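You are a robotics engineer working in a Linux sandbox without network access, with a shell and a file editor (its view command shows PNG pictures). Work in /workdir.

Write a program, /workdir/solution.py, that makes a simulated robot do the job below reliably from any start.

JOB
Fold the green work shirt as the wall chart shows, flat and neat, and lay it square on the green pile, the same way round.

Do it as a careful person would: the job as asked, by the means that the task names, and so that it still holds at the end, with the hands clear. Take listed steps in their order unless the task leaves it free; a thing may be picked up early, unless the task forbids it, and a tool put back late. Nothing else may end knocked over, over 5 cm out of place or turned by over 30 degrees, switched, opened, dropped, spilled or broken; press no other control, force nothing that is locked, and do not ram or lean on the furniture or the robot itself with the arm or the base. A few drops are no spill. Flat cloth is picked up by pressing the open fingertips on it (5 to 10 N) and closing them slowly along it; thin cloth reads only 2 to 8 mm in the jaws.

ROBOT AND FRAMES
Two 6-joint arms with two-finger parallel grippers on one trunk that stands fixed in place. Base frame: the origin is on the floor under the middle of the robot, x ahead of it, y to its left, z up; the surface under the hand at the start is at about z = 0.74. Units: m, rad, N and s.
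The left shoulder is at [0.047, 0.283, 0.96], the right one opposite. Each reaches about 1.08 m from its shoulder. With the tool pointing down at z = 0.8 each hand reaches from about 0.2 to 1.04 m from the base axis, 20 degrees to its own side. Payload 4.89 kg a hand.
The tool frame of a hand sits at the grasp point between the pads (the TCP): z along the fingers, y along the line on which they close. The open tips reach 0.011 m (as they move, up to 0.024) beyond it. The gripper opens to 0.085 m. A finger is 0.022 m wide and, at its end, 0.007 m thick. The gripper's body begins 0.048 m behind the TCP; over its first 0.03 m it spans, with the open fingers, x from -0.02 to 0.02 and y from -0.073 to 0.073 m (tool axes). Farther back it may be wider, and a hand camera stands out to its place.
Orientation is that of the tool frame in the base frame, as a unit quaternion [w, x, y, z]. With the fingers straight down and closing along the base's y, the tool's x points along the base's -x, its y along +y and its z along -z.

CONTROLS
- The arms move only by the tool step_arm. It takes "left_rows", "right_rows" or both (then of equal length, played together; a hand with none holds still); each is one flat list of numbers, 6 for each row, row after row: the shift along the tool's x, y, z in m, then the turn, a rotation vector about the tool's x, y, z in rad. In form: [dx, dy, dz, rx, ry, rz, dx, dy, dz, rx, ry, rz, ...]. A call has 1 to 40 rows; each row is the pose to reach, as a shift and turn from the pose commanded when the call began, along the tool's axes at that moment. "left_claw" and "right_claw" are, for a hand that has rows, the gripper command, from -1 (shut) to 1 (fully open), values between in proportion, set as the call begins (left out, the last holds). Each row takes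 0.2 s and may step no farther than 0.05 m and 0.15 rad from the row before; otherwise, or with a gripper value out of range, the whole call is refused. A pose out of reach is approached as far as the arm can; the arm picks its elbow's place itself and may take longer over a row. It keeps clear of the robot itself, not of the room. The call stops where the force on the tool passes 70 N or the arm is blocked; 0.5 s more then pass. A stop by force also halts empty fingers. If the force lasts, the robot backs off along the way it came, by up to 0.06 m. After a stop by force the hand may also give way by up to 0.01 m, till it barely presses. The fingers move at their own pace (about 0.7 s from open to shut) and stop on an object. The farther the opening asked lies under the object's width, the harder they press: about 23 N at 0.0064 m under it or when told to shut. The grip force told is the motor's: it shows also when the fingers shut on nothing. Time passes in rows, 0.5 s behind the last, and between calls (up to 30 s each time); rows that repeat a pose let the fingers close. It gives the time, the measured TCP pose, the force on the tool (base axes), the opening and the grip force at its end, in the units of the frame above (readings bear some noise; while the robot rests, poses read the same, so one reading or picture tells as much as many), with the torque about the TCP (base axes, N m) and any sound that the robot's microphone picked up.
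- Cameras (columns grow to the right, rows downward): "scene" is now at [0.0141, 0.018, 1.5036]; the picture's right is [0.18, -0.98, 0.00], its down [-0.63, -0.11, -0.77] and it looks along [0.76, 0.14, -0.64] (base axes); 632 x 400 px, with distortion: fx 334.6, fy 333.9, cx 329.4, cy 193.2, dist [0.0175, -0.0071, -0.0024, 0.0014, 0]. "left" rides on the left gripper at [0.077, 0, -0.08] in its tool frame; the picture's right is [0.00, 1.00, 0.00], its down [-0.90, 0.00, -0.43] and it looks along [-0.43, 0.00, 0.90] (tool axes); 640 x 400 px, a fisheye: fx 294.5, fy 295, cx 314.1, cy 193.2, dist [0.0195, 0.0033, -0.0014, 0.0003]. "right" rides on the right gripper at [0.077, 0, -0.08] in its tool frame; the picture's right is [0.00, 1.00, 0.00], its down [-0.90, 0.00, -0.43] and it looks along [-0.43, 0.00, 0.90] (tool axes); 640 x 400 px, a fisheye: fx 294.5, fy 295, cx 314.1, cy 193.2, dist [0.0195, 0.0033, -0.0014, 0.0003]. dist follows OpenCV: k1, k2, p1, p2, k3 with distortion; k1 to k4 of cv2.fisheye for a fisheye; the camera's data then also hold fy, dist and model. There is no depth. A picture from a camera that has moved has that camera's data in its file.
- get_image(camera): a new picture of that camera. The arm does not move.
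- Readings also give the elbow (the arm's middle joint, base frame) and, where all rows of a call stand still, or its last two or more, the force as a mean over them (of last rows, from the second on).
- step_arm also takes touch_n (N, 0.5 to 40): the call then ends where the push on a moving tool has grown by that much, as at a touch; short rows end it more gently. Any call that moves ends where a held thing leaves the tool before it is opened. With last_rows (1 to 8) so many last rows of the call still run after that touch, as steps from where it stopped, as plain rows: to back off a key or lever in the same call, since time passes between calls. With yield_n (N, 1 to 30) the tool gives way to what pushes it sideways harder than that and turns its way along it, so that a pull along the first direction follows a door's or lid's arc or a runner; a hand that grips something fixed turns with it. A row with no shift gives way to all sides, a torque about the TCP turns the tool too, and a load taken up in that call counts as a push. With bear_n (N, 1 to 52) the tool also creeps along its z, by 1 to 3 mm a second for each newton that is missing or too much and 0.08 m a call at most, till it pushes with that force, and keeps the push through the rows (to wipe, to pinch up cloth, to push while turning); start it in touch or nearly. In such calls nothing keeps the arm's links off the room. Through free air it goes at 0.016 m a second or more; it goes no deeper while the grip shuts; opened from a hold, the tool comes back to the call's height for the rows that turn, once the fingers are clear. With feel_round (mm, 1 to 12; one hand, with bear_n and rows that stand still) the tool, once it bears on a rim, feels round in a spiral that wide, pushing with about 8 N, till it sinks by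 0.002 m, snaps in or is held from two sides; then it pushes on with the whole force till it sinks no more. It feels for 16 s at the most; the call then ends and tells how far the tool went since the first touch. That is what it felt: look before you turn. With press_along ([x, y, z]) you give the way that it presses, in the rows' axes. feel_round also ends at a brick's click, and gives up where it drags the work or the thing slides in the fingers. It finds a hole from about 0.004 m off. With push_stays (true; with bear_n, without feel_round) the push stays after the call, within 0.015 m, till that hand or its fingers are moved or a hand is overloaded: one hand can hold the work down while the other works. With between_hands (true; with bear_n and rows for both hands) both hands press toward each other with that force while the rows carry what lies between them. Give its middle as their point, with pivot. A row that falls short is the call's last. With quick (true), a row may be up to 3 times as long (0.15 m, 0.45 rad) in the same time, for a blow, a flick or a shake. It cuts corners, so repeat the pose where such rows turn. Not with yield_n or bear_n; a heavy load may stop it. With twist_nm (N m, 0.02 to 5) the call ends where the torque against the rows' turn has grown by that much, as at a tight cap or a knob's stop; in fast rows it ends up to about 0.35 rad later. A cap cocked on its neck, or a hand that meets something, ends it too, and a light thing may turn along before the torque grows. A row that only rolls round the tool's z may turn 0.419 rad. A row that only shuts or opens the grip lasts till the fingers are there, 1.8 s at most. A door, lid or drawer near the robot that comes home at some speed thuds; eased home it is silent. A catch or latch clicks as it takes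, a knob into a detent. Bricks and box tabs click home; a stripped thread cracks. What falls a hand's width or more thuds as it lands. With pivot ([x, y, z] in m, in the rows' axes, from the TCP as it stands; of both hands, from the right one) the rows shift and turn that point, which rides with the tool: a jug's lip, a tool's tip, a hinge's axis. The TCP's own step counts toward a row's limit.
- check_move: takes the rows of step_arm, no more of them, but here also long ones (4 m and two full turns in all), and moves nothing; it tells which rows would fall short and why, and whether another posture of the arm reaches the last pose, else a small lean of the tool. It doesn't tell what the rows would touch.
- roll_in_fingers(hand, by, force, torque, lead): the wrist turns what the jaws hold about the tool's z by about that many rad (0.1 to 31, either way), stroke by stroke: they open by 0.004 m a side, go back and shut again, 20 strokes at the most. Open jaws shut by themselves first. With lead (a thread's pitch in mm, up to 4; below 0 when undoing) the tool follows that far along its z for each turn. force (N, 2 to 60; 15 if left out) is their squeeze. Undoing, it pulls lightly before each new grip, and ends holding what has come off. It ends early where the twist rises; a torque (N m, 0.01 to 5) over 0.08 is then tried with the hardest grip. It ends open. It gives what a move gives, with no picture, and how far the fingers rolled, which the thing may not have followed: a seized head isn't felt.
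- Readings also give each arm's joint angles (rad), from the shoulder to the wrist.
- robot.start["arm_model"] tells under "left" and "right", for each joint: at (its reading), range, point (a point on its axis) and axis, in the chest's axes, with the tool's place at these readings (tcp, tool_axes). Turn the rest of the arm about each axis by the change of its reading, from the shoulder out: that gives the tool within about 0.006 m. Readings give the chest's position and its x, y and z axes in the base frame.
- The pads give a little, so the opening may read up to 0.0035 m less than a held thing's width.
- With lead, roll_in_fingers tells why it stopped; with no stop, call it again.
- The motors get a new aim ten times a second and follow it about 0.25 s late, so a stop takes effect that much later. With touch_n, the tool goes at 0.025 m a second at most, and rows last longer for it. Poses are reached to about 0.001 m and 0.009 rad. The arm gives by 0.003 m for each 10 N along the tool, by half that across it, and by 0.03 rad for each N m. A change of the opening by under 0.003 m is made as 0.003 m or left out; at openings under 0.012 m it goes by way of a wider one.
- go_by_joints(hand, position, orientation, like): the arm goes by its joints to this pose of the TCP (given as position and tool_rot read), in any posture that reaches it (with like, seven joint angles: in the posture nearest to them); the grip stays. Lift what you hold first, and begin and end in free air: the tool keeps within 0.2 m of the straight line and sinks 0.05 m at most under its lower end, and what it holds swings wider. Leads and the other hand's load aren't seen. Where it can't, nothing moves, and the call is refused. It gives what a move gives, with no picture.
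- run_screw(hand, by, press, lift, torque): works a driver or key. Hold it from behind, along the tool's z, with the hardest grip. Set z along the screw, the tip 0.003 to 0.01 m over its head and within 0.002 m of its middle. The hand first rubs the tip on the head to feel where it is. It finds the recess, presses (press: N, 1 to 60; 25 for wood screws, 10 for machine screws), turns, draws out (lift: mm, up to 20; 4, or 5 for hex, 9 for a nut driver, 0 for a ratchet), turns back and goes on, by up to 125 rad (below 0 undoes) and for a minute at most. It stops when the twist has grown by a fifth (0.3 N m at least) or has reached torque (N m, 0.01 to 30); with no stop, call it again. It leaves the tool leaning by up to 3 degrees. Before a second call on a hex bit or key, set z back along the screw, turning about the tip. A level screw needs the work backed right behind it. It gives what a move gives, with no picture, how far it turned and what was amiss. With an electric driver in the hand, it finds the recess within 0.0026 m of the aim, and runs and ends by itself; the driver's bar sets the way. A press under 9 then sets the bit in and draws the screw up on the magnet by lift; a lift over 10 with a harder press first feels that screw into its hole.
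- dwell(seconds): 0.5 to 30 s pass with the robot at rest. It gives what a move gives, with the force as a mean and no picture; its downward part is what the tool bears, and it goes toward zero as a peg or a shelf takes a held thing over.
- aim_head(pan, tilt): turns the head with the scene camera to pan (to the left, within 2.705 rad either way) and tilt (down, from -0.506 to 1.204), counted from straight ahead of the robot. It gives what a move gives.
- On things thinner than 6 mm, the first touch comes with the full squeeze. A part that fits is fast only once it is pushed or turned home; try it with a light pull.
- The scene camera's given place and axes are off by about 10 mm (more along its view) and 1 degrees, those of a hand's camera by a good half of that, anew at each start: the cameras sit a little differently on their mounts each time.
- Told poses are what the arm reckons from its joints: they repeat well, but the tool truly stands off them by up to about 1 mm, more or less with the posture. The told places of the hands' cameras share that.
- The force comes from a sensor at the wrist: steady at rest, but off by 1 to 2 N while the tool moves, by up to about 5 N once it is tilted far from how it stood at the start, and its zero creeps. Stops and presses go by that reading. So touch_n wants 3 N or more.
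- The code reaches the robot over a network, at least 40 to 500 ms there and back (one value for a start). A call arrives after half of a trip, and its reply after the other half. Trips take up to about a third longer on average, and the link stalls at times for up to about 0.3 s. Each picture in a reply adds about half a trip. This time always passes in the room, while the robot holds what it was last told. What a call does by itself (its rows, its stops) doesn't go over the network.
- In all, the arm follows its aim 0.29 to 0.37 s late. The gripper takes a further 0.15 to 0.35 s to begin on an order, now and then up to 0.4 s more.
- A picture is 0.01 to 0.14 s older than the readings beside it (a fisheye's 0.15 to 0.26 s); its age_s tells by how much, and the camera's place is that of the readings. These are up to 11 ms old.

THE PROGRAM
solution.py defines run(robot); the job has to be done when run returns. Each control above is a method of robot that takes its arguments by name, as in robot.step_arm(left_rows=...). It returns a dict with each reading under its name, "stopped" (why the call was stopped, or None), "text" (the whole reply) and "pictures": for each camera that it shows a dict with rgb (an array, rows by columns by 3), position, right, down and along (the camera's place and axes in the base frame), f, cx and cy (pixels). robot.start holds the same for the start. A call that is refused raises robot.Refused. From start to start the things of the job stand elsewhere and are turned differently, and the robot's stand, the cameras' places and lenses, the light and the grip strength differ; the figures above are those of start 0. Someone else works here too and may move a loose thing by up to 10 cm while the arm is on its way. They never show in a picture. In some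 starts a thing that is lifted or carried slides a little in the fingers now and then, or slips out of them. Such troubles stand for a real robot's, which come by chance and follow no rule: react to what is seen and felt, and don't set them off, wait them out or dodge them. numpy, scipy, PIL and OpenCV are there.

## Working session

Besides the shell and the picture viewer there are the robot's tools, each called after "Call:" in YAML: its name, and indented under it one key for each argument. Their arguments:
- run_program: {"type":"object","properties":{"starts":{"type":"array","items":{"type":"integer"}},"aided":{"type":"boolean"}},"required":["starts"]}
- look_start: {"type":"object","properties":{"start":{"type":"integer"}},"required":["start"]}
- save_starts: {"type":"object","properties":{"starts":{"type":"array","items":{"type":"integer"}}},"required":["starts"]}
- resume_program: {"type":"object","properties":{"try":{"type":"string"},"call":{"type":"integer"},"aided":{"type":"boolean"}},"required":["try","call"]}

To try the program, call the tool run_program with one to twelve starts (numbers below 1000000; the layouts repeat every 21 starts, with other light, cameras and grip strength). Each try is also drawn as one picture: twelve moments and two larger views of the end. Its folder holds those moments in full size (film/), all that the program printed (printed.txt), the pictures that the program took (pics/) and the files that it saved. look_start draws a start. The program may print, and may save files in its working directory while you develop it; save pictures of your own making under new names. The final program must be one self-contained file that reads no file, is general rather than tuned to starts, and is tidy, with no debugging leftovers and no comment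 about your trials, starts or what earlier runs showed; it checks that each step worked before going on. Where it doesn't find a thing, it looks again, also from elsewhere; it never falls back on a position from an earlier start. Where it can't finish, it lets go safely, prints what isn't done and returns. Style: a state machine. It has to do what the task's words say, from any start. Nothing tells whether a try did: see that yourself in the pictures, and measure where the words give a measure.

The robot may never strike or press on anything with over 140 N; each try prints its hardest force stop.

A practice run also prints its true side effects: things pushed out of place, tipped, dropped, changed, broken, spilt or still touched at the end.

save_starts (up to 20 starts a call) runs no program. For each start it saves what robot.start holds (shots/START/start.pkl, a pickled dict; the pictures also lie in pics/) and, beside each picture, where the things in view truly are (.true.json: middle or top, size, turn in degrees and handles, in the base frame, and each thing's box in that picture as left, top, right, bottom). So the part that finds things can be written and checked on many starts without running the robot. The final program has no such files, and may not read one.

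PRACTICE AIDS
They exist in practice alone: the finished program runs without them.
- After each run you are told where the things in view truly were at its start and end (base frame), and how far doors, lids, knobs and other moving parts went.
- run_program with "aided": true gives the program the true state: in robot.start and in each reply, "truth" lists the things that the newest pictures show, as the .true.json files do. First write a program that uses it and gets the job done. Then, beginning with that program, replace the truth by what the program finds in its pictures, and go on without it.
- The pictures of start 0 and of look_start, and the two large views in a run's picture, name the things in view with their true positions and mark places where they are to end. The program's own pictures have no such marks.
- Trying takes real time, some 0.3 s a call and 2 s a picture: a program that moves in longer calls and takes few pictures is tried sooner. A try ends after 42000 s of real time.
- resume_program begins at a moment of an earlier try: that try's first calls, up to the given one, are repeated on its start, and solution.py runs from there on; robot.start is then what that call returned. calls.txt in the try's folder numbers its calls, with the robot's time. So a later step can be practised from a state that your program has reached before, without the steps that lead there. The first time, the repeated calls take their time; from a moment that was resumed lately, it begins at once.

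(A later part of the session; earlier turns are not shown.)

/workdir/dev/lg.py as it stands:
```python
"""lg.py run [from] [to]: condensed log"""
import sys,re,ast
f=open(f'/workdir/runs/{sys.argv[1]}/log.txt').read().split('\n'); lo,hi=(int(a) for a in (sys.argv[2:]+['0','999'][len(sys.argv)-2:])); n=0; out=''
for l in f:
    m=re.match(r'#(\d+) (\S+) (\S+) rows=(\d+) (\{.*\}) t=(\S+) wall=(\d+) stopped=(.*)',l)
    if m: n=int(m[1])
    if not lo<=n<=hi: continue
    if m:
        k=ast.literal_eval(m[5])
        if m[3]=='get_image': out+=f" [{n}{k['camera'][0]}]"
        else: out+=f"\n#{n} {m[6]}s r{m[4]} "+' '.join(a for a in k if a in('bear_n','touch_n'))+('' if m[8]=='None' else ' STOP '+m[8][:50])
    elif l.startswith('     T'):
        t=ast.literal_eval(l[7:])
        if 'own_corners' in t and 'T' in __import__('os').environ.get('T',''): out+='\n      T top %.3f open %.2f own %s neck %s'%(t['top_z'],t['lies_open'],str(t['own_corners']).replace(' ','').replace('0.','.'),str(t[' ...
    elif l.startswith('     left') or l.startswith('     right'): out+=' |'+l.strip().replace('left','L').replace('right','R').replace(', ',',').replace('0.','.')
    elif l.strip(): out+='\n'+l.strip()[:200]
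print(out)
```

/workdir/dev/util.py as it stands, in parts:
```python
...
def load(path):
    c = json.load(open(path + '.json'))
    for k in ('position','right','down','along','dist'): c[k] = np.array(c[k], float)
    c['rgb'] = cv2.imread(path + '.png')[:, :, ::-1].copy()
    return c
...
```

View /workdir/pics/a.png

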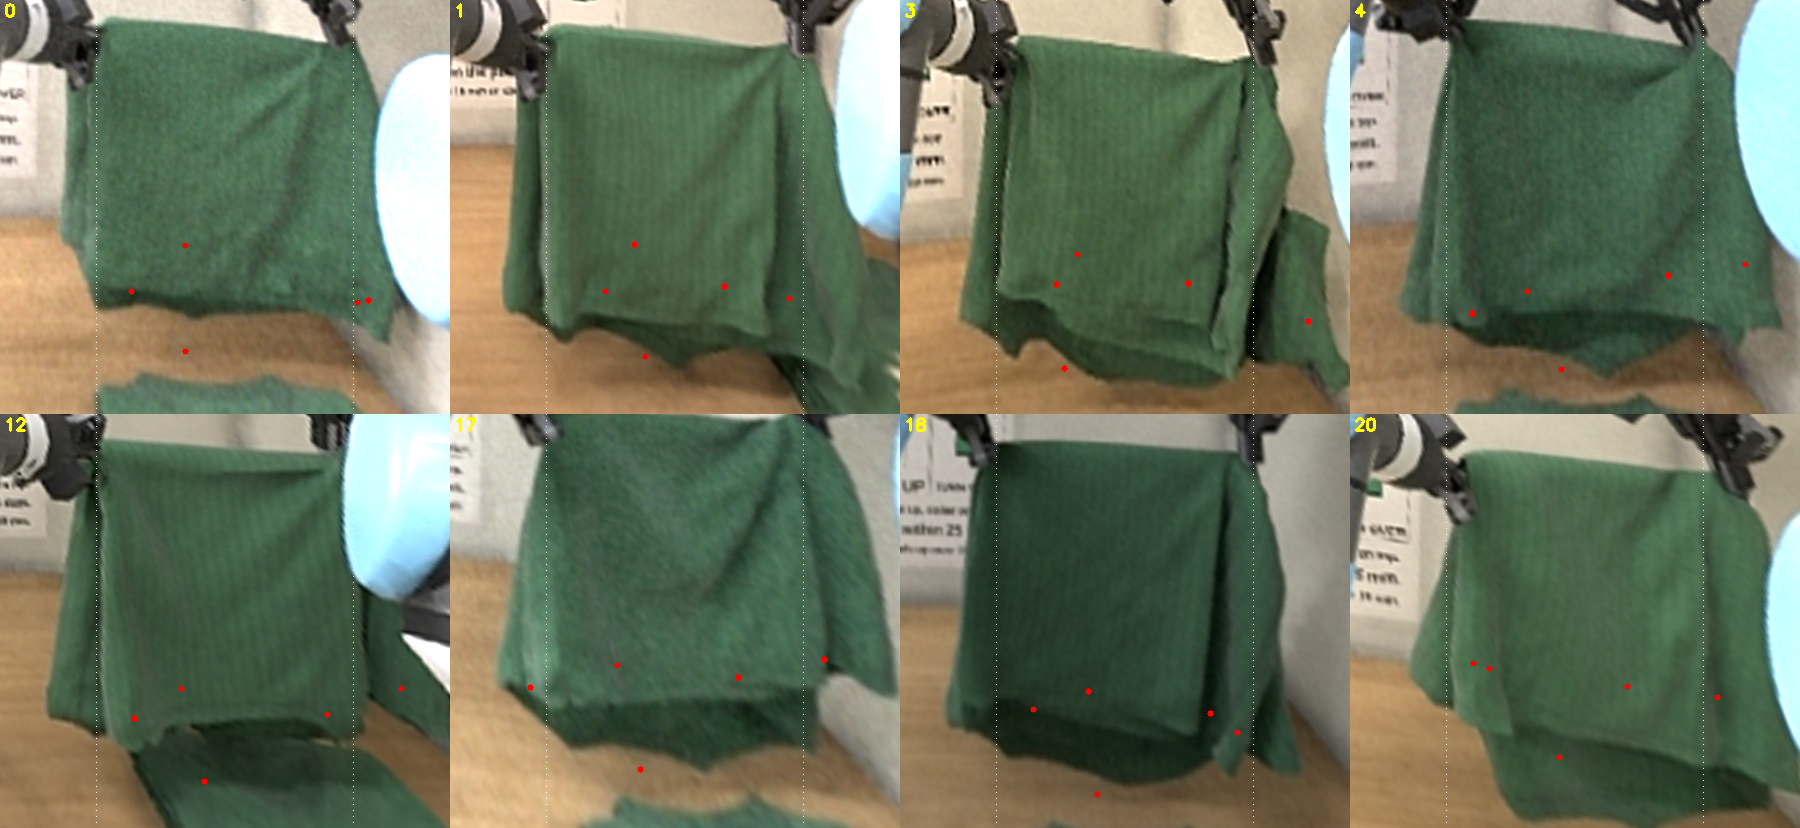

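```bash
cd /workdir && python dev/lg.py 007_start8 68 82 | cut -c1-220; python dev/lg.py 007_start17 80 89| cut -c1-220; python dev/lg.py 007_start13 26 44| cut -c1-220;  python dev/lg.py 007_start3 92 97| cut -c1-220; grep -h "STOP\|stopped=[^N]" runs/007_start{17,3}/log.txt | grep -v touch_n | cut -c1-420; cat runs/007_start8/printed.txt
```

```text
#68 138.5s r17  |L [.5833,-.231,.7947] F [-.8,-.2,.7] w .0032 |R [.3572,-.1935,.794] F [.4,.5,.8] w .0032 [69s]
===== turn_over 138.5 [70l] [71r]
#72 143.7s r12  |L [.5693,-.2118,.9462] F [-.2,-.1,.1] w .0449 |R [.3802,-.2217,.9499] F [-.3,-.3,.3] w .0449
===== take_any 143.7
#73 145.2s r6  |L [.5647,-.1298,1.0057] F [.9,-1.2,.4] w .0449 |R [.3808,-.2209,.9516] F [-.4,-.2,-.1] w .0449
===== take_any 145.2
#74 147.4s r6  |L [.5515,.1067,1.1837] F [-.6,-.4,.7] w .0449 |R [.549,-.2297,1.1828] F [.4,-.2,.1] w .0449 [75l] [76r]
#77 151.4s r4  |R [.5002,-.4793,1.1833] F [-.1,.0,-.1] w .0449
pinch {'left': ([0.357, -0.008, 0.745], -0.54)}
#78 153.8s r7  |L [.3557,-.0066,.7694] F [-.2,.0,5.8] w .0449
#79 159.8s r1 bear_n |L [.3557,-.0066,.773] F [1.1,1.4,6.3] w .0068
===== take_tail 159.8
#80 163.0s r10  |R [.4996,-.4794,1.1834] F [-.2,-.5,-.2] w .0449
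#81 167.3s r15  |L [.5401,-.0131,1.5713] F [.8,-.7,-1.5] w .0048 [82s]
hanging 2 1794 [0.1, 0.245, 0.415]

#80 132.0s r1 bear_n |L [.3438,.0131,.7644] F [-.1,1.6,8.3] w .004 |R [.6583,.0268,.7643] F [-.6,-.8,6.8] w .0044
#81 137.0s r21  |L [.6559,-.2911,1.1629] F [2.0,-1.1,-1.3] w .0036 |R [.7038,-.6036,1.1656] F [-.8,1.5,-.4] w .0036 [82s]
#83 140.9s r15  |L [.3168,-.3358,.8186] F [1.3,-.7,.4] w .0032 |R [.3591,-.6495,.8206] F [-.8,.5,.1] w .0036 [84s]
===== square_up 140.9 [85l] [86r]
#87 143.7s r15  STOP stopped in row 6 (left hand): the arm was blocked  |L [.3049,-.3378,.8137] F [.6,-.9,.6] w .0452 |R [.3419,-.6524,.8166] F [-1.9,-1.0,-.8] w .0444
===== take_packet 143.7
#88 145.9s r6  |L [.3163,-.3217,.9261] F [.6,-.2,.3] w .0456 |R [.3524,-.6402,.9326] F [-1.4,-.3,-1.6] w .0444
#89 148.3s r8  |L [.495,.3579,1.1889] F [.4,-.6,-.8] w .0456
pinch {'right': ([0.514, -0.448, 0.786], 1.57)}
 [26s]
hanging 3 0 None
===== swap_hands 52.4
#27 54.9s r6  |L [.7797,-.0974,1.4506] F [-4.5,-.1,-2.5] w .0035 |R [.3697,-.1125,1.4618] F [.5,.4,-.2] w .0027 [28s]
#29 60.0s r20  |L [.7961,.0906,.7932] F [.6,.2,.1] w .0032 |R [.3758,.0894,.7927] F [.9,.0,.0] w .0027 [30s]
===== take_hem 60.0
#31 65.1s r17  |L [.5853,.1087,1.1833] F [.7,.3,.0] w .0452 |R [.5855,-.2289,1.1829] F [.1,.1,-.1] w .0452 [32l] [33r]
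pinch {'left': ([0.382, 0.093, 0.743], -0.91), 'right': ([0.802, 0.079, 0.743], 3.99)}
#34 68.2s r9  |L [.382,.0927,.7644] F [.5,.5,1.9] w .0452 |R [.8021,.0775,.7646] F [.1,.4,1.3] w .0452
#35 69.3s r1 bear_n |L [.382,.0927,.7639] F [-.2,.6,5.1] w .0452 |R [.802,.0776,.7642] F [-.1,.2,4.2] w .0455
#36 71.7s r1 bear_n |L [.383,.0926,.766] F [2.2,.6,6.9] w .0025 |R [.8018,.0785,.7667] F [-2.1,1.2,6.1] w .0047
===== hang_by_hem 71.7
#37 76.3s r19  |L [.5823,.152,1.5165] F [-2.3,-1.4,-2.6] w .0025 |R [.5832,-.272,1.5153] F [-1.6,2.2,-1.2] w .0035 [38s]
#39 78.2s r5 touch_n STOP stopped in row 2 (right hand): the force on the to |L [.5825,.1647,1.5163] F [-2.2,-3.2,-2.1] w .0025 |R [.5838,-.2857,1.5155] F [-1.6,4.2,-.6] w .0035
stretch 0.4206 [40s]
hanging 3 237 [0.355, 0.405, 0.47]
===== swap_hands 78.2
#41 80.7s r7  |L [.7771,-.0983,1.4511] F [-7.1,.0,-2.7] w .0025 |R [.3845,-.1319,1.4436] F [3.2,2.6,.2] w .0035 [42s]
#43 85.1s r20  |L [.7924,.0078,.8712] F [-2.9,-.2,-.3] w .0025 |R [.388,-.0419,.8776] F [2.6,2.4,.2] w .0035
===== hand_over 85.1
#44 89.2s r14  |L [.499,.3592,1.1843] F [1.0,.5,.4] w .0447
 [92r]
#93 178.7s r6  |L [.5321,-.1182,1.1829] F [.4,-.3,-.1] w .0449 |R [.5833,-.4182,1.1825] F [.6,-.1,-.2] w .0452
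#94 181.4s r4  |L [.502,.1076,1.1825] F [.3,-.3,.6] w .0449
pinch {'right': ([0.733, -0.543, 0.75], 2.31)}
#95 183.8s r7  |R [.7363,-.5437,.795] F [2.7,-2.6,47.3] w .0676
#96 186.1s r6  STOP stopped in row 6 (right hand): the held thing left |L [.5035,.1068,1.3028] F [-.6,.7,.4] w .0449 |R [.7291,-.5384,.89] F [.7,.6,.3] w .0449
room {'front': 0.295, 'back': 1.085, 'wall': -0.675, 'left': 0.386, 'right': -0.244, 'tall': 0.521} ([0.581, -0.418], -0.1999999999999995, np.float64(0.3413639028644141))
#87 square_up step_arm rows=15 {'quick': True, 'left_claw': 0.0588235294117645, 'right_claw': 0.0588235294117645} t=143.7 wall=5819 stopped=stopped in row 6 (left hand): the arm was blocked (arm near the other arm); the commanded pose is now the measured one
#96 square_up step_arm rows=6 {'quick': True, 'left_claw': 0.0588235294117645, 'right_claw': 0.0588235294117645} t=186.1 wall=7229 stopped=stopped in row 6 (right hand): the held thing left the tool; the commanded pose is now the measured one
turn_over: the left hand fell short of its aim
take_any: the left hand fell short of its aim
Not done: the shirt does not lie folded and square on the pile.
```

```bash
cd /workdir && ls sim; wc -l sim/*.py; cat sim/go.py; python - <<'EOF'
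import json,glob
for s in (0,18):
    for f in sorted(glob.glob(f'shots/{s}/pics/*scene*.true.json')):
        for t in json.load(open(f)) if isinstance(json.load(open(f)),list) else json.load(open(f)).get('things',[]):
            if 'green' in t['name'] and 'own_corners' not in t: print(s,t)
EOF
```

```text
cloth.py
dbg.py
ends.py
four.sh
go.py
jit.py
kern.py
var.py
world.py
x0.py
x1.py
x2.py
x3.py
x4.py
   57 sim/cloth.py
    6 sim/dbg.py
    8 sim/ends.py
  116 sim/go.py
  148 sim/jit.py
  172 sim/kern.py
    5 sim/var.py
  246 sim/world.py
   28 sim/x0.py
   32 sim/x1.py
   23 sim/x2.py
   23 sim/x3.py
   13 sim/x4.py
  877 total
"""go.py starts [key=value ...]: run the sources in my simulator. begin=/until= state names, every= film period, view="""
import sys,time,subprocess,traceback,io,contextlib,copy
from world import *
STATES='survey take_heap take_any take_packet take_tail pinch_tail lay_diagonal take_collar hand_over take_hem lay_half_folded take_second_corner hang_by_hem swap_hands take_shoulder lay_face_down fold_second_side fold_hem_up turn_over square_up check'.split()
TAB=(-.222,.016)
class Until(BaseException): pass
def freeze(o,G):
    if type(o).__name__ in G and isinstance(G[type(o).__name__],type) and type(o).__module__=='builtins' or type(o).__name__ in('Box','Print','Room','Arms','Eyes','View','Job','Hold','Aim'):
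        return ('__obj__',type(o).__name__,{k:freeze(v,G) for k,v in o.__dict__.items() if k not in('robot','room','shape') and not callable(v)})
    if type(o) is dict: return {k:freeze(v,G) for k,v in o.items()}
    return o
def thaw(o,G):
    if isinstance(o,tuple) and len(o)==3 and isinstance(o[0],str) and o[0]=='__obj__':
        x=G[o[1]].__new__(G[o[1]]); x.__dict__.update({k:thaw(v,G) for k,v in o[2].items()}); return x
    if type(o) is dict: return {k:thaw(v,G) for k,v in o.items()}
    return o
def folds(s):
    c=s.c; x=c.x[:,:2]; uv=c.uv; out=[]
    a,b=c.at(0,.36),c.at(0,.62); up=unit(x[b]-x[a]); ac=left_of(up)
    for y in(.03,.2,.36,.5,.6):
        k=np.where(abs(uv[:,1]-y)<.012)[0]; r=x[k]@ac; out.append('%.0f..%.0f(%.0f)'%(uv[k[r.argmin()],0]*1000,uv[k[r.argmax()],0]*1000,np.ptp(r)*1000))
    t=x@up; return ' '.join(out)+' len %.0f top %.0f'%(np.ptp(t)*1000,(c.x[:,2].max()-.74)*1000)
def trial(n,cheat=True,slips=(),seed=None,par={},over={},verbose=True,film=True,mut=.5,begin=None,until=None,every=0,view='top',zoom=1.6,tag='',skip=0,lax=True,debug=False):
    G={}; exec(compile(''.join(open('/workdir/src/'+f).read() for f in('s1_geom.py','s2_vision.py','s3_motion.py','s4_states.py')),'/workdir/built.py','exec'),G); G.update(over)
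    if debug:
        os.chdir('/tmp'); G={}; exec(compile(open('/workdir/solution.py').read(),'/workdir/solution.py','exec'),G); lax=False
    if lax:
        def expect(c,m):
            if not c:
                print('       UNLIKE',m)
                if not any(k in m for k in('width','one side in')): raise G['Unlike'](m)
        G['expect']=expect
    out='/tmp/sim%d%s'%(n,tag); os.makedirs(out,exist_ok=True); s=Sim(n,out=out,seed=seed,par=par,mut=mut); J=G['Job']; job=J(s); log=[]
    if begin:
        sd,jd,rd=pickle.load(open(f'{out}/{begin}.pkl','rb')); s.__dict__.update(sd); s.film=[]; s.warn=[]; job.__dict__.update(thaw(jd,G).__dict__); job.room=job.arms.room=thaw(rd,G); job.arms.robot=job.eyes.robot=s
        s.par.update(par); s.mut=mut; s.boxes()
    s.slips=list(slips); t00=s.t
    def centre(): x=s.c.x[:,:3]; return (x.max(0)+x.min(0))/2
    if every:
        tick=s.tick; nxt=[s.t+skip]
        def tk():
            tick()
            if s.t>=nxt[0] and s.quiet<5:
                nxt[0]=s.t+every
                for v in view.split(','): s.snap(log[-1],v,at=centre(),zoom=zoom)
        s.tick=tk
    def wrapstate(name):
        f=getattr(J,name)
        def g(self,*a):
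            if name not in log and name!=begin and name!='survey' and not debug:
                pickle.dump(({k:v for k,v in s.__dict__.items() if not callable(v) and k not in('film','ray','wood','start')},freeze(job,G),freeze(job.room,G)),open(f'{out}/{name}.pkl','wb'))
            if verbose: print('%6.1f %s'%(s.t,name),folds(s) if name in('fold_second_side','fold_hem_up','turn_over') else s.score() if name=='square_up' else '')
            if name==until and log: raise Until
            log.append(name)
            try: return f(self,*a)
            finally:
                if film and not every and name not in('survey','take_heap'): s.snap(name)
        g.__name__=name; setattr(J,name,g)
    for name in STATES:
        if hasattr(J,name): wrapstate(name)
    if begin: J.survey=lambda self:getattr(self,begin)
    ld=J.lay_doubled; J.lay_doubled=lambda self,least:ld(self,least*.9)
    st=G['Arms'].stretch; fresh=[1] if begin and begin not in('take_heap','lay_half_folded') else []
    def stretch(self,most):
        if cheat and log[-1]=='lay_half_folded' and not fresh:
            fresh.append(1); s.cheating=False; c=s.c; a,b=vec(*TAB),vec(0,.50); c.w[:]=1; c.v[:]=0
            pl,pr=[s.pose[h][0]+s.pose[h][1][:,2]*.018 for h in HANDS]; e=unit(b-a); t=(c.uv-a)@e/norm(b-a); r=(c.uv-a)@left_of(e)
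            E=pr-pl; N=unit(np.cross([0,0,1],E)); c.x[:,:3]=pl+t[:,None]*E+np.outer(r*.6,N)+np.outer(-.8*abs(r)-.10*np.sin(np.pi*np.clip(t,0,1)),[0,0,1]); c.p[:]=c.x
            for h,uv in((LEFT,a),(RIGHT,b)):
                k=np.where(np.linalg.norm(c.uv-uv,axis=1)<.018)[0]; p,R=s.pose[h]; c.w[k]=0; q=(c.x[k,:3]-p)@R
                s.grip[h]=dict(k=k,fixed=q); s.minw[h]=s.wid[h]=.004
            t0=s.t
            for d,T in((400,.3),(60,.6),(15,1.),(3,.5)): c.damp=d; s.quiet=-200; s.idle(T)
            s.quiet=0; s.t=t0
        if cheat and log[-1]=='hang_by_hem' and all(s.grip.values()):
            c=s.c; us={h:c.uv[s.grip[h]['k']].mean(0) for h in HANDS}
            if all(abs(u[0])>.19 and u[1]<.05 for u in us.values()):
                a,b=[vec(np.sign(us[h][0])*.232,.006) for h in HANDS]; c.w[:]=1; c.v[:]=0
                pl,pr=[s.pose[h][0]+s.pose[h][1][:,2]*.015 for h in HANDS]; t=(c.uv[:,0]-a[0])/(b[0]-a[0]); E=pr-pl; N=unit(np.cross([0,0,1],E)); sg=s.rg.choice([-1,1])
                c.x[:,:3]=pl+t[:,None]*E+np.outer(-(c.uv[:,1]-.006),[0,0,1])+np.outer(sg*.08*np.sin(np.pi*np.clip(t,-.2,1.2)),N); c.p[:]=c.x
                for h,uv in((LEFT,a),(RIGHT,b)):
                    k=np.array([c.at(*uv)]); p,R=s.pose[h]; c.w[k]=0; s.grip[h]=dict(k=k,fixed=vec(0,0,.015)[None])
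                t0=s.t
                for d,T in((400,.3),(60,.6),(15,1.),(3,.5)): c.damp=d; s.quiet=-200; s.idle(T)
                s.quiet=0; s.t=t0
        r=st(self,most)
        if verbose: print('       stretch %.3f'%r,{h:s.c.uv[s.grip[h]['k']].mean(0).round(3) for h in HANDS if s.grip[h]})
        if film and not every and log[-1]!='lay_half_folded': s.snap('stretch','front')
        return r
    G['Arms'].stretch=stretch
    if cheat and not fresh:
        close=s.close; done=set(); s.cheating=True
        def cl(h):
            if log[-1]=='take_heap' and h not in done and not fresh:
                done.add(h); c=s.c; p,R=s.pose[h]; k=np.argsort(np.linalg.norm(c.x[:,:3]-p,axis=1))[:3] if h==RIGHT else np.array([c.at(*TAB)])
                s.grip[h]=dict(k=k,fixed=(c.x[k,:3]-p)@R*.3+[0,0,.012]); c.w[k]=0; s.minw[h]=.004
            else: close(h)
        s.close=cl
    t=time.time()
    try:
        if debug: G['Job']=lambda r:(job.__init__(r),job)[1]; G['run'](s)
        else: job.run()
    except Until: pass
    except Exception: traceback.print_exc()
    r=job.room
    if verbose and not begin: print('room',np.round([r.front-s.xf,r.back-s.xf-.8,r.wall-s.yw,r.left-s.yp,r.tall-s.yp],3),'pile',r.pile and (r.pile.middle-s.pile[0]).round(3),r.pile and round(r.pile.angle-s.pile[1],3))
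    s.idle(1); print(n,log[-1],s.score() if not until else folds(s),'wall %.0f'%(time.time()-t),s.warn,flush=True); s.snap('end',at=centre(),zoom=2 if not until else zoom); s.snap('end','iso',at=centre(),zoom=2 if not until else zoom)
    pickle.dump(s.film,open(out+'/film.pkl','wb'))
    sheet(s.film[-20:],'/workdir/pics/s%d.png'%n,4 if len(s.film)<=16 else 5); return s,job,G
if __name__=='__main__':
    subprocess.run('/workdir/build.sh')
    def val(x):
        try: return eval(x,{})
        except Exception: return x
    kw={a.split('=')[0]:val(a.split('=',1)[1]) for a in sys.argv[2:]}
    for n in eval('['+sys.argv[1]+']'): trial(n,**kw)
0 {'name': 'folded green shirt', 'centre': [0.68, -0.424, 0.769], 'size': [0.286, 0.372, 0.02], 'yaw': -95.0, 'tilt': 0, 'foot_top_z': [0.76, 0.779], 'box': [468, 217, 599, 331]}
18 {'name': 'folded green shirt', 'centre': [0.599, -0.332, 0.769], 'size': [0.286, 0.372, 0.02], 'yaw': -91.0, 'tilt': 0, 'foot_top_z': [0.76, 0.779], 'box': [419, 190, 540, 299]}
18 {'name': 'folded green shirt', 'centre': [0.616, -0.33, 0.749], 'size': [0.286, 0.372, 0.02], 'yaw': -93.0, 'tilt': 0, 'foot_top_z': [0.736, 0.762], 'box': [417, 195, 530, 302]}
```

```bash
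cd /workdir && wc -l src/*.py && cat src/s1_geom.py
```

```text
  165 src/s1_geom.py
  366 src/s2_vision.py
  225 src/s3_motion.py
  584 src/s4_states.py
  155 src/s9_debug.py
    5 src/variants.py
 1500 total
"""Fold the green work shirt as the wall chart shows and lay it square on the green pile."""
import itertools

import cv2
import numpy as np
from scipy.optimize import least_squares, nnls
from scipy.spatial.transform import Rotation

LEFT, RIGHT = 'left', 'right'
HANDS = (LEFT, RIGHT)
SIDE = {LEFT: 1.0, RIGHT: -1.0}
OTHER = {LEFT: RIGHT, RIGHT: LEFT}
TABLE = 0.74

# The shirt, measured from its hem and its middle line, and its folded size.
HALF_HEM, PRINT_AT, SHOULDER_AT, COLLAR_AT = 0.2375, 0.479, 0.63, 0.665
FOLDED_WIDTH, FOLDED_LENGTH, COLLAR_TO_FOLD = 0.286, 0.357, 0.076


class Trouble(Exception):
    """A move or a grip did not come out as it should."""


class Missed(Trouble):
    """A pinch caught too little of the cloth."""


class Unlike(Exception):
    """The shirt does not lie as the next step needs it."""


def expect(condition, otherwise):
    if not condition:
        raise Unlike(otherwise)


# ---------------------------------------------------------------- geometry

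def vec(*values):
    return np.array(values, float)


def norm(v):
    return float(np.linalg.norm(v))


def unit(v):
    return np.asarray(v, float) / (norm(v) + 1e-12)


def heading(angle):
    return vec(np.cos(angle), np.sin(angle))


def angle_of(v):
    return float(np.arctan2(v[1], v[0]))


def left_of(v):
    return vec(-v[1], v[0])


def wrap(angle, period=2 * np.pi):
    return (angle + period / 2) % period - period / 2


def above(xy, height):
    """The point that lies a given height over a place on the table."""
    return vec(xy[0], xy[1], TABLE + height)


def turn(rotation_vector):
    return Rotation.from_rotvec(rotation_vector).as_matrix()


def turn_between(a, b):
    return Rotation.from_matrix(a.T @ b).as_rotvec()


def tool_frame(yaw, lean=(0.0, 0.0)):
    """Fingers down, turned by yaw, then leant so that they point along the level vector lean (rad)."""
    lean = np.asarray(lean, float)
    axis = np.stack([lean[..., 1], -lean[..., 0], 0 * lean[..., 0]], -1)
    c, s = np.cos(yaw), np.sin(yaw)
    return turn(axis) @ np.array([[-c, -s, 0], [-s, c, 0], [0, 0, -1]])


# ---------------------------------------------------------------- the arms

UPPER_ARM, FOREARM, WRIST, TOOL, WRIST_OFFSET = 0.425, 0.392, 0.100, 0.242, 0.134
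FINGERTIP = 0.023
STRETCH = 0.806
BALL_RADII = vec(0.06, 0.06, 0.065, 0.065, 0.05, 0.045, 0.045, 0.05, 0.05, 0.05, 0.05,
                 0.05, 0.045, 0.042, 0.04, 0.024, 0.024, 0.027, 0.012)


def arm_base(hand):
    return vec(0.06, 0.42 * SIDE[hand], 0.96)


def span(hand, point):
    """Level distance of a point from the arm's base."""
    return norm(np.asarray(point)[:2] - arm_base(hand)[:2])


def farthest_x(hand, y, radius):
    """The largest x at this y that lies within a radius of the arm's base."""
    base = arm_base(hand)
    return base[0] + np.sqrt(max(radius ** 2 - (y - base[1]) ** 2, 0.0))


def arm_shape(hand, tip, frames):
    """For several tool frames at one fingertip place: balls that cover the arm, its stretch and two wrist angles."""
    s, base, up = SIDE[hand], arm_base(hand), vec(0, 0, 1)
    x, y, z = frames[:, :, 0], frames[:, :, 1], frames[:, :, 2]
    position = tip - FINGERTIP * z
    hub = position - TOOL * z
    w = hub - base
    r = np.sqrt(np.maximum(w[:, 0] ** 2 + w[:, 1] ** 2 - WRIST_OFFSET ** 2, 1e-6))
    azimuth = np.arctan2(w[:, 1], w[:, 0]) + s * np.arctan2(WRIST_OFFSET, r)
    out = np.stack([np.cos(azimuth), np.sin(azimuth), 0 * r], 1)
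    inner = s * np.stack([out[:, 1], -out[:, 0], 0 * r], 1)
    pitch = np.arctan2((z * out).sum(1), -z[:, 2])
    link = out * np.cos(pitch)[:, None] + up * np.sin(pitch)[:, None]
    a, b = r - WRIST * np.cos(pitch), w[:, 2] - WRIST * np.sin(pitch)
    stretch = np.hypot(a, b)
    bend = np.arccos(np.clip((stretch ** 2 - UPPER_ARM ** 2 - FOREARM ** 2) / (2 * UPPER_ARM * FOREARM), -1, 1))
    lift = np.arctan2(a, b) - np.arctan2(FOREARM * np.sin(bend), UPPER_ARM + FOREARM * np.cos(bend))
    elbow = base + UPPER_ARM * (out * np.sin(lift)[:, None] + up * np.cos(lift)[:, None])
    knuckle = hub - WRIST * link
    wrist = knuckle - WRIST_OFFSET * inner
    sideways = (z * inner).sum(1)
    roll = np.arctan2(-(x * np.cross(z, link)).sum(1), -(x * link).sum(1))
    balls = [base + 0.137 * inner + t * (elbow - base) for t in (0.3, 0.65, 1)]
    balls += [elbow + t * (wrist - elbow) for t in (0, 0.25, 0.5, 0.75, 1)]
    balls += [(wrist + knuckle) / 2, knuckle, hub - 0.02 * z, hub + 0.04 * z]
    balls += [position - d * z for d in (0.15, 0.11, 0.075)]
    balls += [position - 0.055 * z + d * y for d in (-0.04, 0.04)]
    balls += [position + 0.085 * x - 0.09 * z, position - 0.01 * z]
    return np.stack(balls, 1), stretch, sideways, roll


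class Room:
    """The table's edges, the walls and the strip that is free to work on."""

    def __init__(self):
        self.front, self.back, self.wall = 0.0, 2.0, -2.0
        self.left, self.right, self.tall = 2.0, -2.0, 2.0
        self.pile = None

    def ground(self, point, margin=0.035):
        """Height over the table of what lies at or close to a place."""
        return self.pile.gear.height if self.pile.covers(point[:2], margin) else 0.0

    def clearance(self, points):
        """Distance of points from the table, what stands on it, the walls and the robot's own stand."""
        x, y, z = points[..., 0], points[..., 1], points[..., 2]
        floor = TABLE + 0.025 * (y > self.left - 0.02)
        if self.pile:
            floor = floor + self.pile.gear.height * self.pile.covers(points[..., :2], 0.02)
        sign = np.stack([self.tall - y, self.front + 0.4 - x, z - TABLE - 0.23])
        stand = np.stack([x - 0.17, z - 0.8])
        return np.min([z - floor, self.back - x, y - self.wall, np.hypot(x, y) - 0.1,
                       np.linalg.norm(np.maximum(sign, 0), axis=0),
                       np.linalg.norm(np.maximum(stand, 0), axis=0)], axis=0)
```

```bash
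cd /workdir && cat src/s3_motion.py
```

```text
# ---------------------------------------------------------------- motion

PINCH_OPENING = 0.045
CLOTH_STIFFNESS = 150.0
LEANS = np.array([(0.0, 0.0)] + [size * heading(a) for size in np.arange(0.12, 1.5, 0.12)
                                 for a in np.linspace(0, 2 * np.pi, 8 + 2 * int(size * 14), endpoint=False)])


class Aim:
    """Where the fingertips go, the hand's yaw, the lean wished for, and whether the tips must be level."""

    def __init__(self, position, yaw, lean=(0.0, 0.0), level=False):
        self.position, self.yaw, self.lean, self.level = np.asarray(position, float), yaw, vec(*lean), level

    def turned(self, angle):
        return Aim(self.position, self.yaw + angle, self.lean, self.level)

    def shifted(self, x, y, z):
        return Aim(self.position + [x, y, z], self.yaw, self.lean, self.level)


class Arms:
    """Plans and plays the moves of both arms, clear of the room and of each other.

    A stop is a dict with an Aim for each hand that moves. While a hand holds cloth, the half turns
    chosen at its pinch are added to the yaw of its aims.
    """

    def __init__(self, robot, room):
        self.robot, self.room, self.state = robot, room, dict(robot.start)
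        self.position, self.lean = {}, {}
        self.yaw, self.half_turns = dict.fromkeys(HANDS, 0.0), dict.fromkeys(HANDS, 0.0)
        self.shut, self.strokes = set(), {}
        for hand in HANDS:
            self.read_pose(hand, with_turn=True)

    def measured(self, hand):
        w, x, y, z = self.state[hand + '_tool_rot']
        frame = Rotation.from_quat([x, y, z, w]).as_matrix()
        return self.state[hand + '_position'] + FINGERTIP * frame[:, 2], frame

    def read_pose(self, hand, with_turn=False):
        self.position[hand], frame = self.measured(hand)
        if with_turn:
            lean = self.lean[hand] = unit(frame[:2, 2]) * np.arccos(np.clip(-frame[2, 2], -1, 1))
            self.yaw[hand] += wrap(angle_of(-(turn([-lean[1], lean[0], 0]) @ frame)[:, 0]) - self.yaw[hand])

    def frame(self, hand):
        return tool_frame(self.yaw[hand], self.lean[hand])

    def place(self, hand):
        return self.position[hand][:2]

    def height(self, hand):
        return self.position[hand][2] - TABLE

    def here(self, hand):
        return Aim(self.position[hand], self.yaw[hand] - self.half_turns[hand], self.lean[hand])

    def holds(self, hand):
        return hand in self.shut and 0.0006 < self.state[hand + '_gripper_width'] < 0.03

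    def balls(self, hand):
        return arm_shape(hand, self.position[hand], self.frame(hand)[None])[0][0]

    def best_lean(self, hand, aim, others=None, previous=None):
        """The lean that suits an aim best: (lean, the arm's balls, shortfall in m, cost)."""
        if aim.level:
            leans = np.arange(-1.0, 1.01, 0.05)[:, None] * heading(aim.yaw)
        else:
            leans = np.vstack([LEANS, aim.lean])
        balls, stretch, sideways, roll = arm_shape(hand, aim.position, tool_frame(aim.yaw, leans))
        gap = (self.room.clearance(balls[:, :-1]) - BALL_RADII[:-1]).min(1)
        roll += 2 * np.pi * np.round((angle_of(aim.position - arm_base(hand)) - aim.yaw - roll) / (2 * np.pi))
        short = np.maximum(stretch - STRETCH, 0) * 3 + np.maximum(0.27 - stretch, 0) + np.maximum(-gap, 0)
        short += 0.2 * np.maximum(abs(sideways) - 0.88, 0) + 0.1 * np.maximum(abs(roll) - 2.98, 0)
        crowding = np.maximum(0.015 - gap, 0)
        if others is not None:
            squares = (balls ** 2).sum(2)[:, :, None] + (others ** 2).sum(1) - 2 * balls @ others.T
            apart = (np.sqrt(np.maximum(squares, 0)) - BALL_RADII[:, None] - BALL_RADII).min((1, 2))
            short += np.maximum(0.015 - apart, 0)
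            crowding += 0.5 * np.maximum(0.05 - apart, 0)
        cost = 200 * short + 12 * crowding + 8 * np.maximum(stretch - 0.78, 0) + ((leans - aim.lean) ** 2).sum(1)
        if previous is not None:
            cost += 0.3 * ((leans - previous) ** 2).sum(1)
        best = np.argmin(cost)
        return leans[best], balls[best], short[best], cost[best]

    def settle(self, stop, previous=None):
        """Leans for the hands at one stop: (leans, shortfall, cost)."""
        balls = {hand: None if hand in stop else self.balls(hand) for hand in HANDS}
        found = {}
        for hand in (list(stop) * 2)[:2 * len(stop) - 1]:
            found[hand] = self.best_lean(hand, stop[hand], balls[OTHER[hand]], previous and previous[hand])
            balls[hand] = found[hand][1]
        return ({hand: f[0] for hand, f in found.items()},
                sum(f[2] for f in found.values()), sum(f[3] for f in found.values()))

    def choose_half_turns(self, stops):
        """Half a turn makes no difference to a pinch: (cost, shortfall at the pinch, half turns that suit best)."""
        choices, weights = [], vec(4.0, *[1.0] * (len(stops) - 1))
        for hand, first in stops[0].items():
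            scored = []
            for extra in np.pi * np.arange(-3, 4):
                if abs(first.yaw + extra - angle_of(first.position - arm_base(hand))) < 3.3:
                    cost = weights @ [self.best_lean(hand, stop[hand].turned(extra))[3] for stop in stops]
                    scored.append((cost + 0.04 * abs(first.yaw + extra - self.yaw[hand]), extra))
            choices.append(sorted(scored)[:2])
        results = []
        for choice in itertools.product(*choices):
            extras = {**self.half_turns, **{hand: extra for hand, (_, extra) in zip(stops[0], choice)}}
            settled = [self.settle({hand: aim.turned(extras[hand]) for hand, aim in stop.items()}) for stop in stops]
            turning = sum(abs(aim.yaw + extras[hand] - self.yaw[hand]) for hand, aim in stops[0].items())
            results.append((weights @ [s[2] for s in settled] + 0.04 * turning, settled[0][1], extras))
        return min(results, key=lambda result: result[0])

    def move(self, stops, speed=0.5, wait=0, rest=0, opening=None):
        """Take the hands through the stops together, with still rows before (wait) and after (rest)."""
        hands = list(stops[0])
        track = {hand: [(self.position[hand], self.yaw[hand], self.lean[hand])] * (1 + wait) for hand in hands}
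        for stop in stops:
            stop = {hand: stop[hand].turned(self.half_turns[hand]) for hand in hands}
            begin = {hand: track[hand][-1] for hand in hands}
            legs = int(np.ceil(max(max(norm(stop[hand].position - begin[hand][0]) / 0.2,
                                       abs(stop[hand].yaw - begin[hand][1]), 0.01) for hand in hands)))
            for leg in range(1, legs + 1):
                t = leg / legs
                now = {hand: Aim(begin[hand][0] * (1 - t) + aim.position * t, begin[hand][1] * (1 - t) + aim.yaw * t,
                                 aim.lean * t, aim.level and leg == legs) for hand, aim in stop.items()}
                last = {hand: track[hand][-1] for hand in hands}
                leans = self.settle(now, {hand: last[hand][2] for hand in hands})[0]
                ends = {hand: (now[hand].position, now[hand].yaw, leans[hand]) for hand in hands}
                rows = max(max(norm(ends[hand][0] - last[hand][0]) / (0.2 * speed),
                               np.hypot(ends[hand][1] - last[hand][1], norm(ends[hand][2] - last[hand][2])) / 0.33)
                           for hand in hands)
                rows = max(1, int(np.ceil(rows - 0.03)))
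                for hand in hands:
                    track[hand] += [tuple(a + (b - a) * row / rows for a, b in zip(last[hand], ends[hand]))
                                    for row in range(1, rows + 1)]
        track = {hand: track[hand][1:] + track[hand][-1:] * rest for hand in hands}
        for first in range(0, len(track[hands[0]]), 40):
            self.play({hand: poses[first:first + 40] for hand, poses in track.items()}, opening)
        if rest:
            for hand in hands:
                self.read_pose(hand)

    def play(self, track, opening=None, **feel):
        """One call: rows for a track of poses. With a stop by feel, the hands must not turn in it."""
        call = dict(feel)
        for hand, poses in track.items():
            start = self.frame(hand)
            origin = self.position[hand] - FINGERTIP * start[:, 2]
            frames = [tool_frame(yaw, lean) for _, yaw, lean in poses]
            rows = np.array([np.r_[start.T @ (pose[0] - FINGERTIP * frame[:, 2] - origin), turn_between(start, frame)]
                             for pose, frame in zip(poses, frames)])
            steps = np.diff(np.vstack([np.zeros(6), rows]), axis=0).reshape(-1, 2, 3)
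            if (np.linalg.norm(steps, axis=2) > [0.049, 0.148]).any():
                call['quick'] = True
            call[hand + '_rows'] = rows.ravel().tolist()
            if hand in self.shut:
                call[hand + '_claw'] = -1.0
            elif opening:
                call[hand + '_claw'] = float(np.clip(opening / 0.0425 - 1, -1, 1))
        self.state.update(self.robot.step_arm(**call))
        trouble = None if feel else self.state['stopped']
        for hand, poses in track.items():
            self.position[hand], self.yaw[hand], self.lean[hand] = poses[-1]
            if not feel and not trouble and norm(self.measured(hand)[0] - self.position[hand]) > 0.025:
                trouble = f'the {hand} hand fell short of its aim'
        for hand in track:
            if feel or trouble:
                self.read_pose(hand, with_turn=bool(trouble))
        empty = [hand for hand in self.shut if not self.holds(hand) and not ('bear_n' in feel and hand in track)]
        if empty or trouble:
            raise Trouble(f'the {empty[0]} hand is empty' if empty else trouble)

    def pinch(self, spots, later=(), opening=PINCH_OPENING):
        """Press the open fingertips on the cloth at these aims and shut them; later are the stops to come."""
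        _, short, half_turns = self.choose_half_turns([spots, *later])
        if short > 0.02:
            raise Unlike('the cloth is out of reach')
        self.half_turns = half_turns
        self.move([{hand: aim.shifted(0, 0, rise) for hand, aim in spots.items()} for rise in (0.11, 0.03, 0.006, -0.002)],
                  speed=0.55, opening=opening)
        if min(self.state[hand + '_wrist_force'][2] for hand in spots) < 3.0:
            self.press(spots)
        self.shut.update(spots)
        self.press(spots)
        for hand in spots:
            if not 0.0018 < self.state[hand + '_gripper_width'] < 0.03:
                raise Missed(f'the {hand} hand did not catch the cloth')

    def press(self, hands):
        self.play({hand: [(self.position[hand], self.yaw[hand], self.lean[hand])] for hand in hands}, bear_n=6.5)

    def let_go(self, hands, then=()):
        """Open these hands, make the stroke that smooths what they held, lift them and go on to further stops."""
        self.shut.difference_update(hands)
        self.half_turns.update(dict.fromkeys(hands, 0.0))
        strokes = {hand: self.strokes.pop(hand, -0.03 * self.frame(hand)[:, 2]) for hand in hands}
        down = {hand: self.here(hand).shifted(0, 0, min(stroke[2], 0)) for hand, stroke in strokes.items()}
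        clear = {hand: self.here(hand).shifted(*stroke) for hand, stroke in strokes.items()}
        self.move([down, clear, {hand: aim.shifted(0, 0, 0.09) for hand, aim in clear.items()}, *then],
                  wait=3, rest=2 * bool(then), opening=PINCH_OPENING)

    def tension(self):
        """The pull between the hands (N) and their distance."""
        line = self.position[LEFT] - self.position[RIGHT]
        forces = vec(*self.state['right_wrist_force']) - self.state['left_wrist_force']
        return float(forces @ unit(line)) / 2, norm(line)

    def stretch(self, most):
        """Part the hands till the cloth between them is taut; gives the distance at which it barely is."""
        for _ in range(3):
            pull, distance = self.tension()
            if pull > 2.0 or distance > most - 0.004:
                break
            way = unit(self.position[LEFT] - self.position[RIGHT])
            steps = np.linspace(0, (most - distance) / 2, 6)[1:]
            self.play({hand: [(self.position[hand] + SIDE[hand] * step * way, self.yaw[hand], self.lean[hand])
                              for step in steps] for hand in HANDS}, touch_n=3.0)
        pull, distance = self.tension()
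        return distance - max(pull - 1.2, 0.0) / CLOTH_STIFFNESS
```

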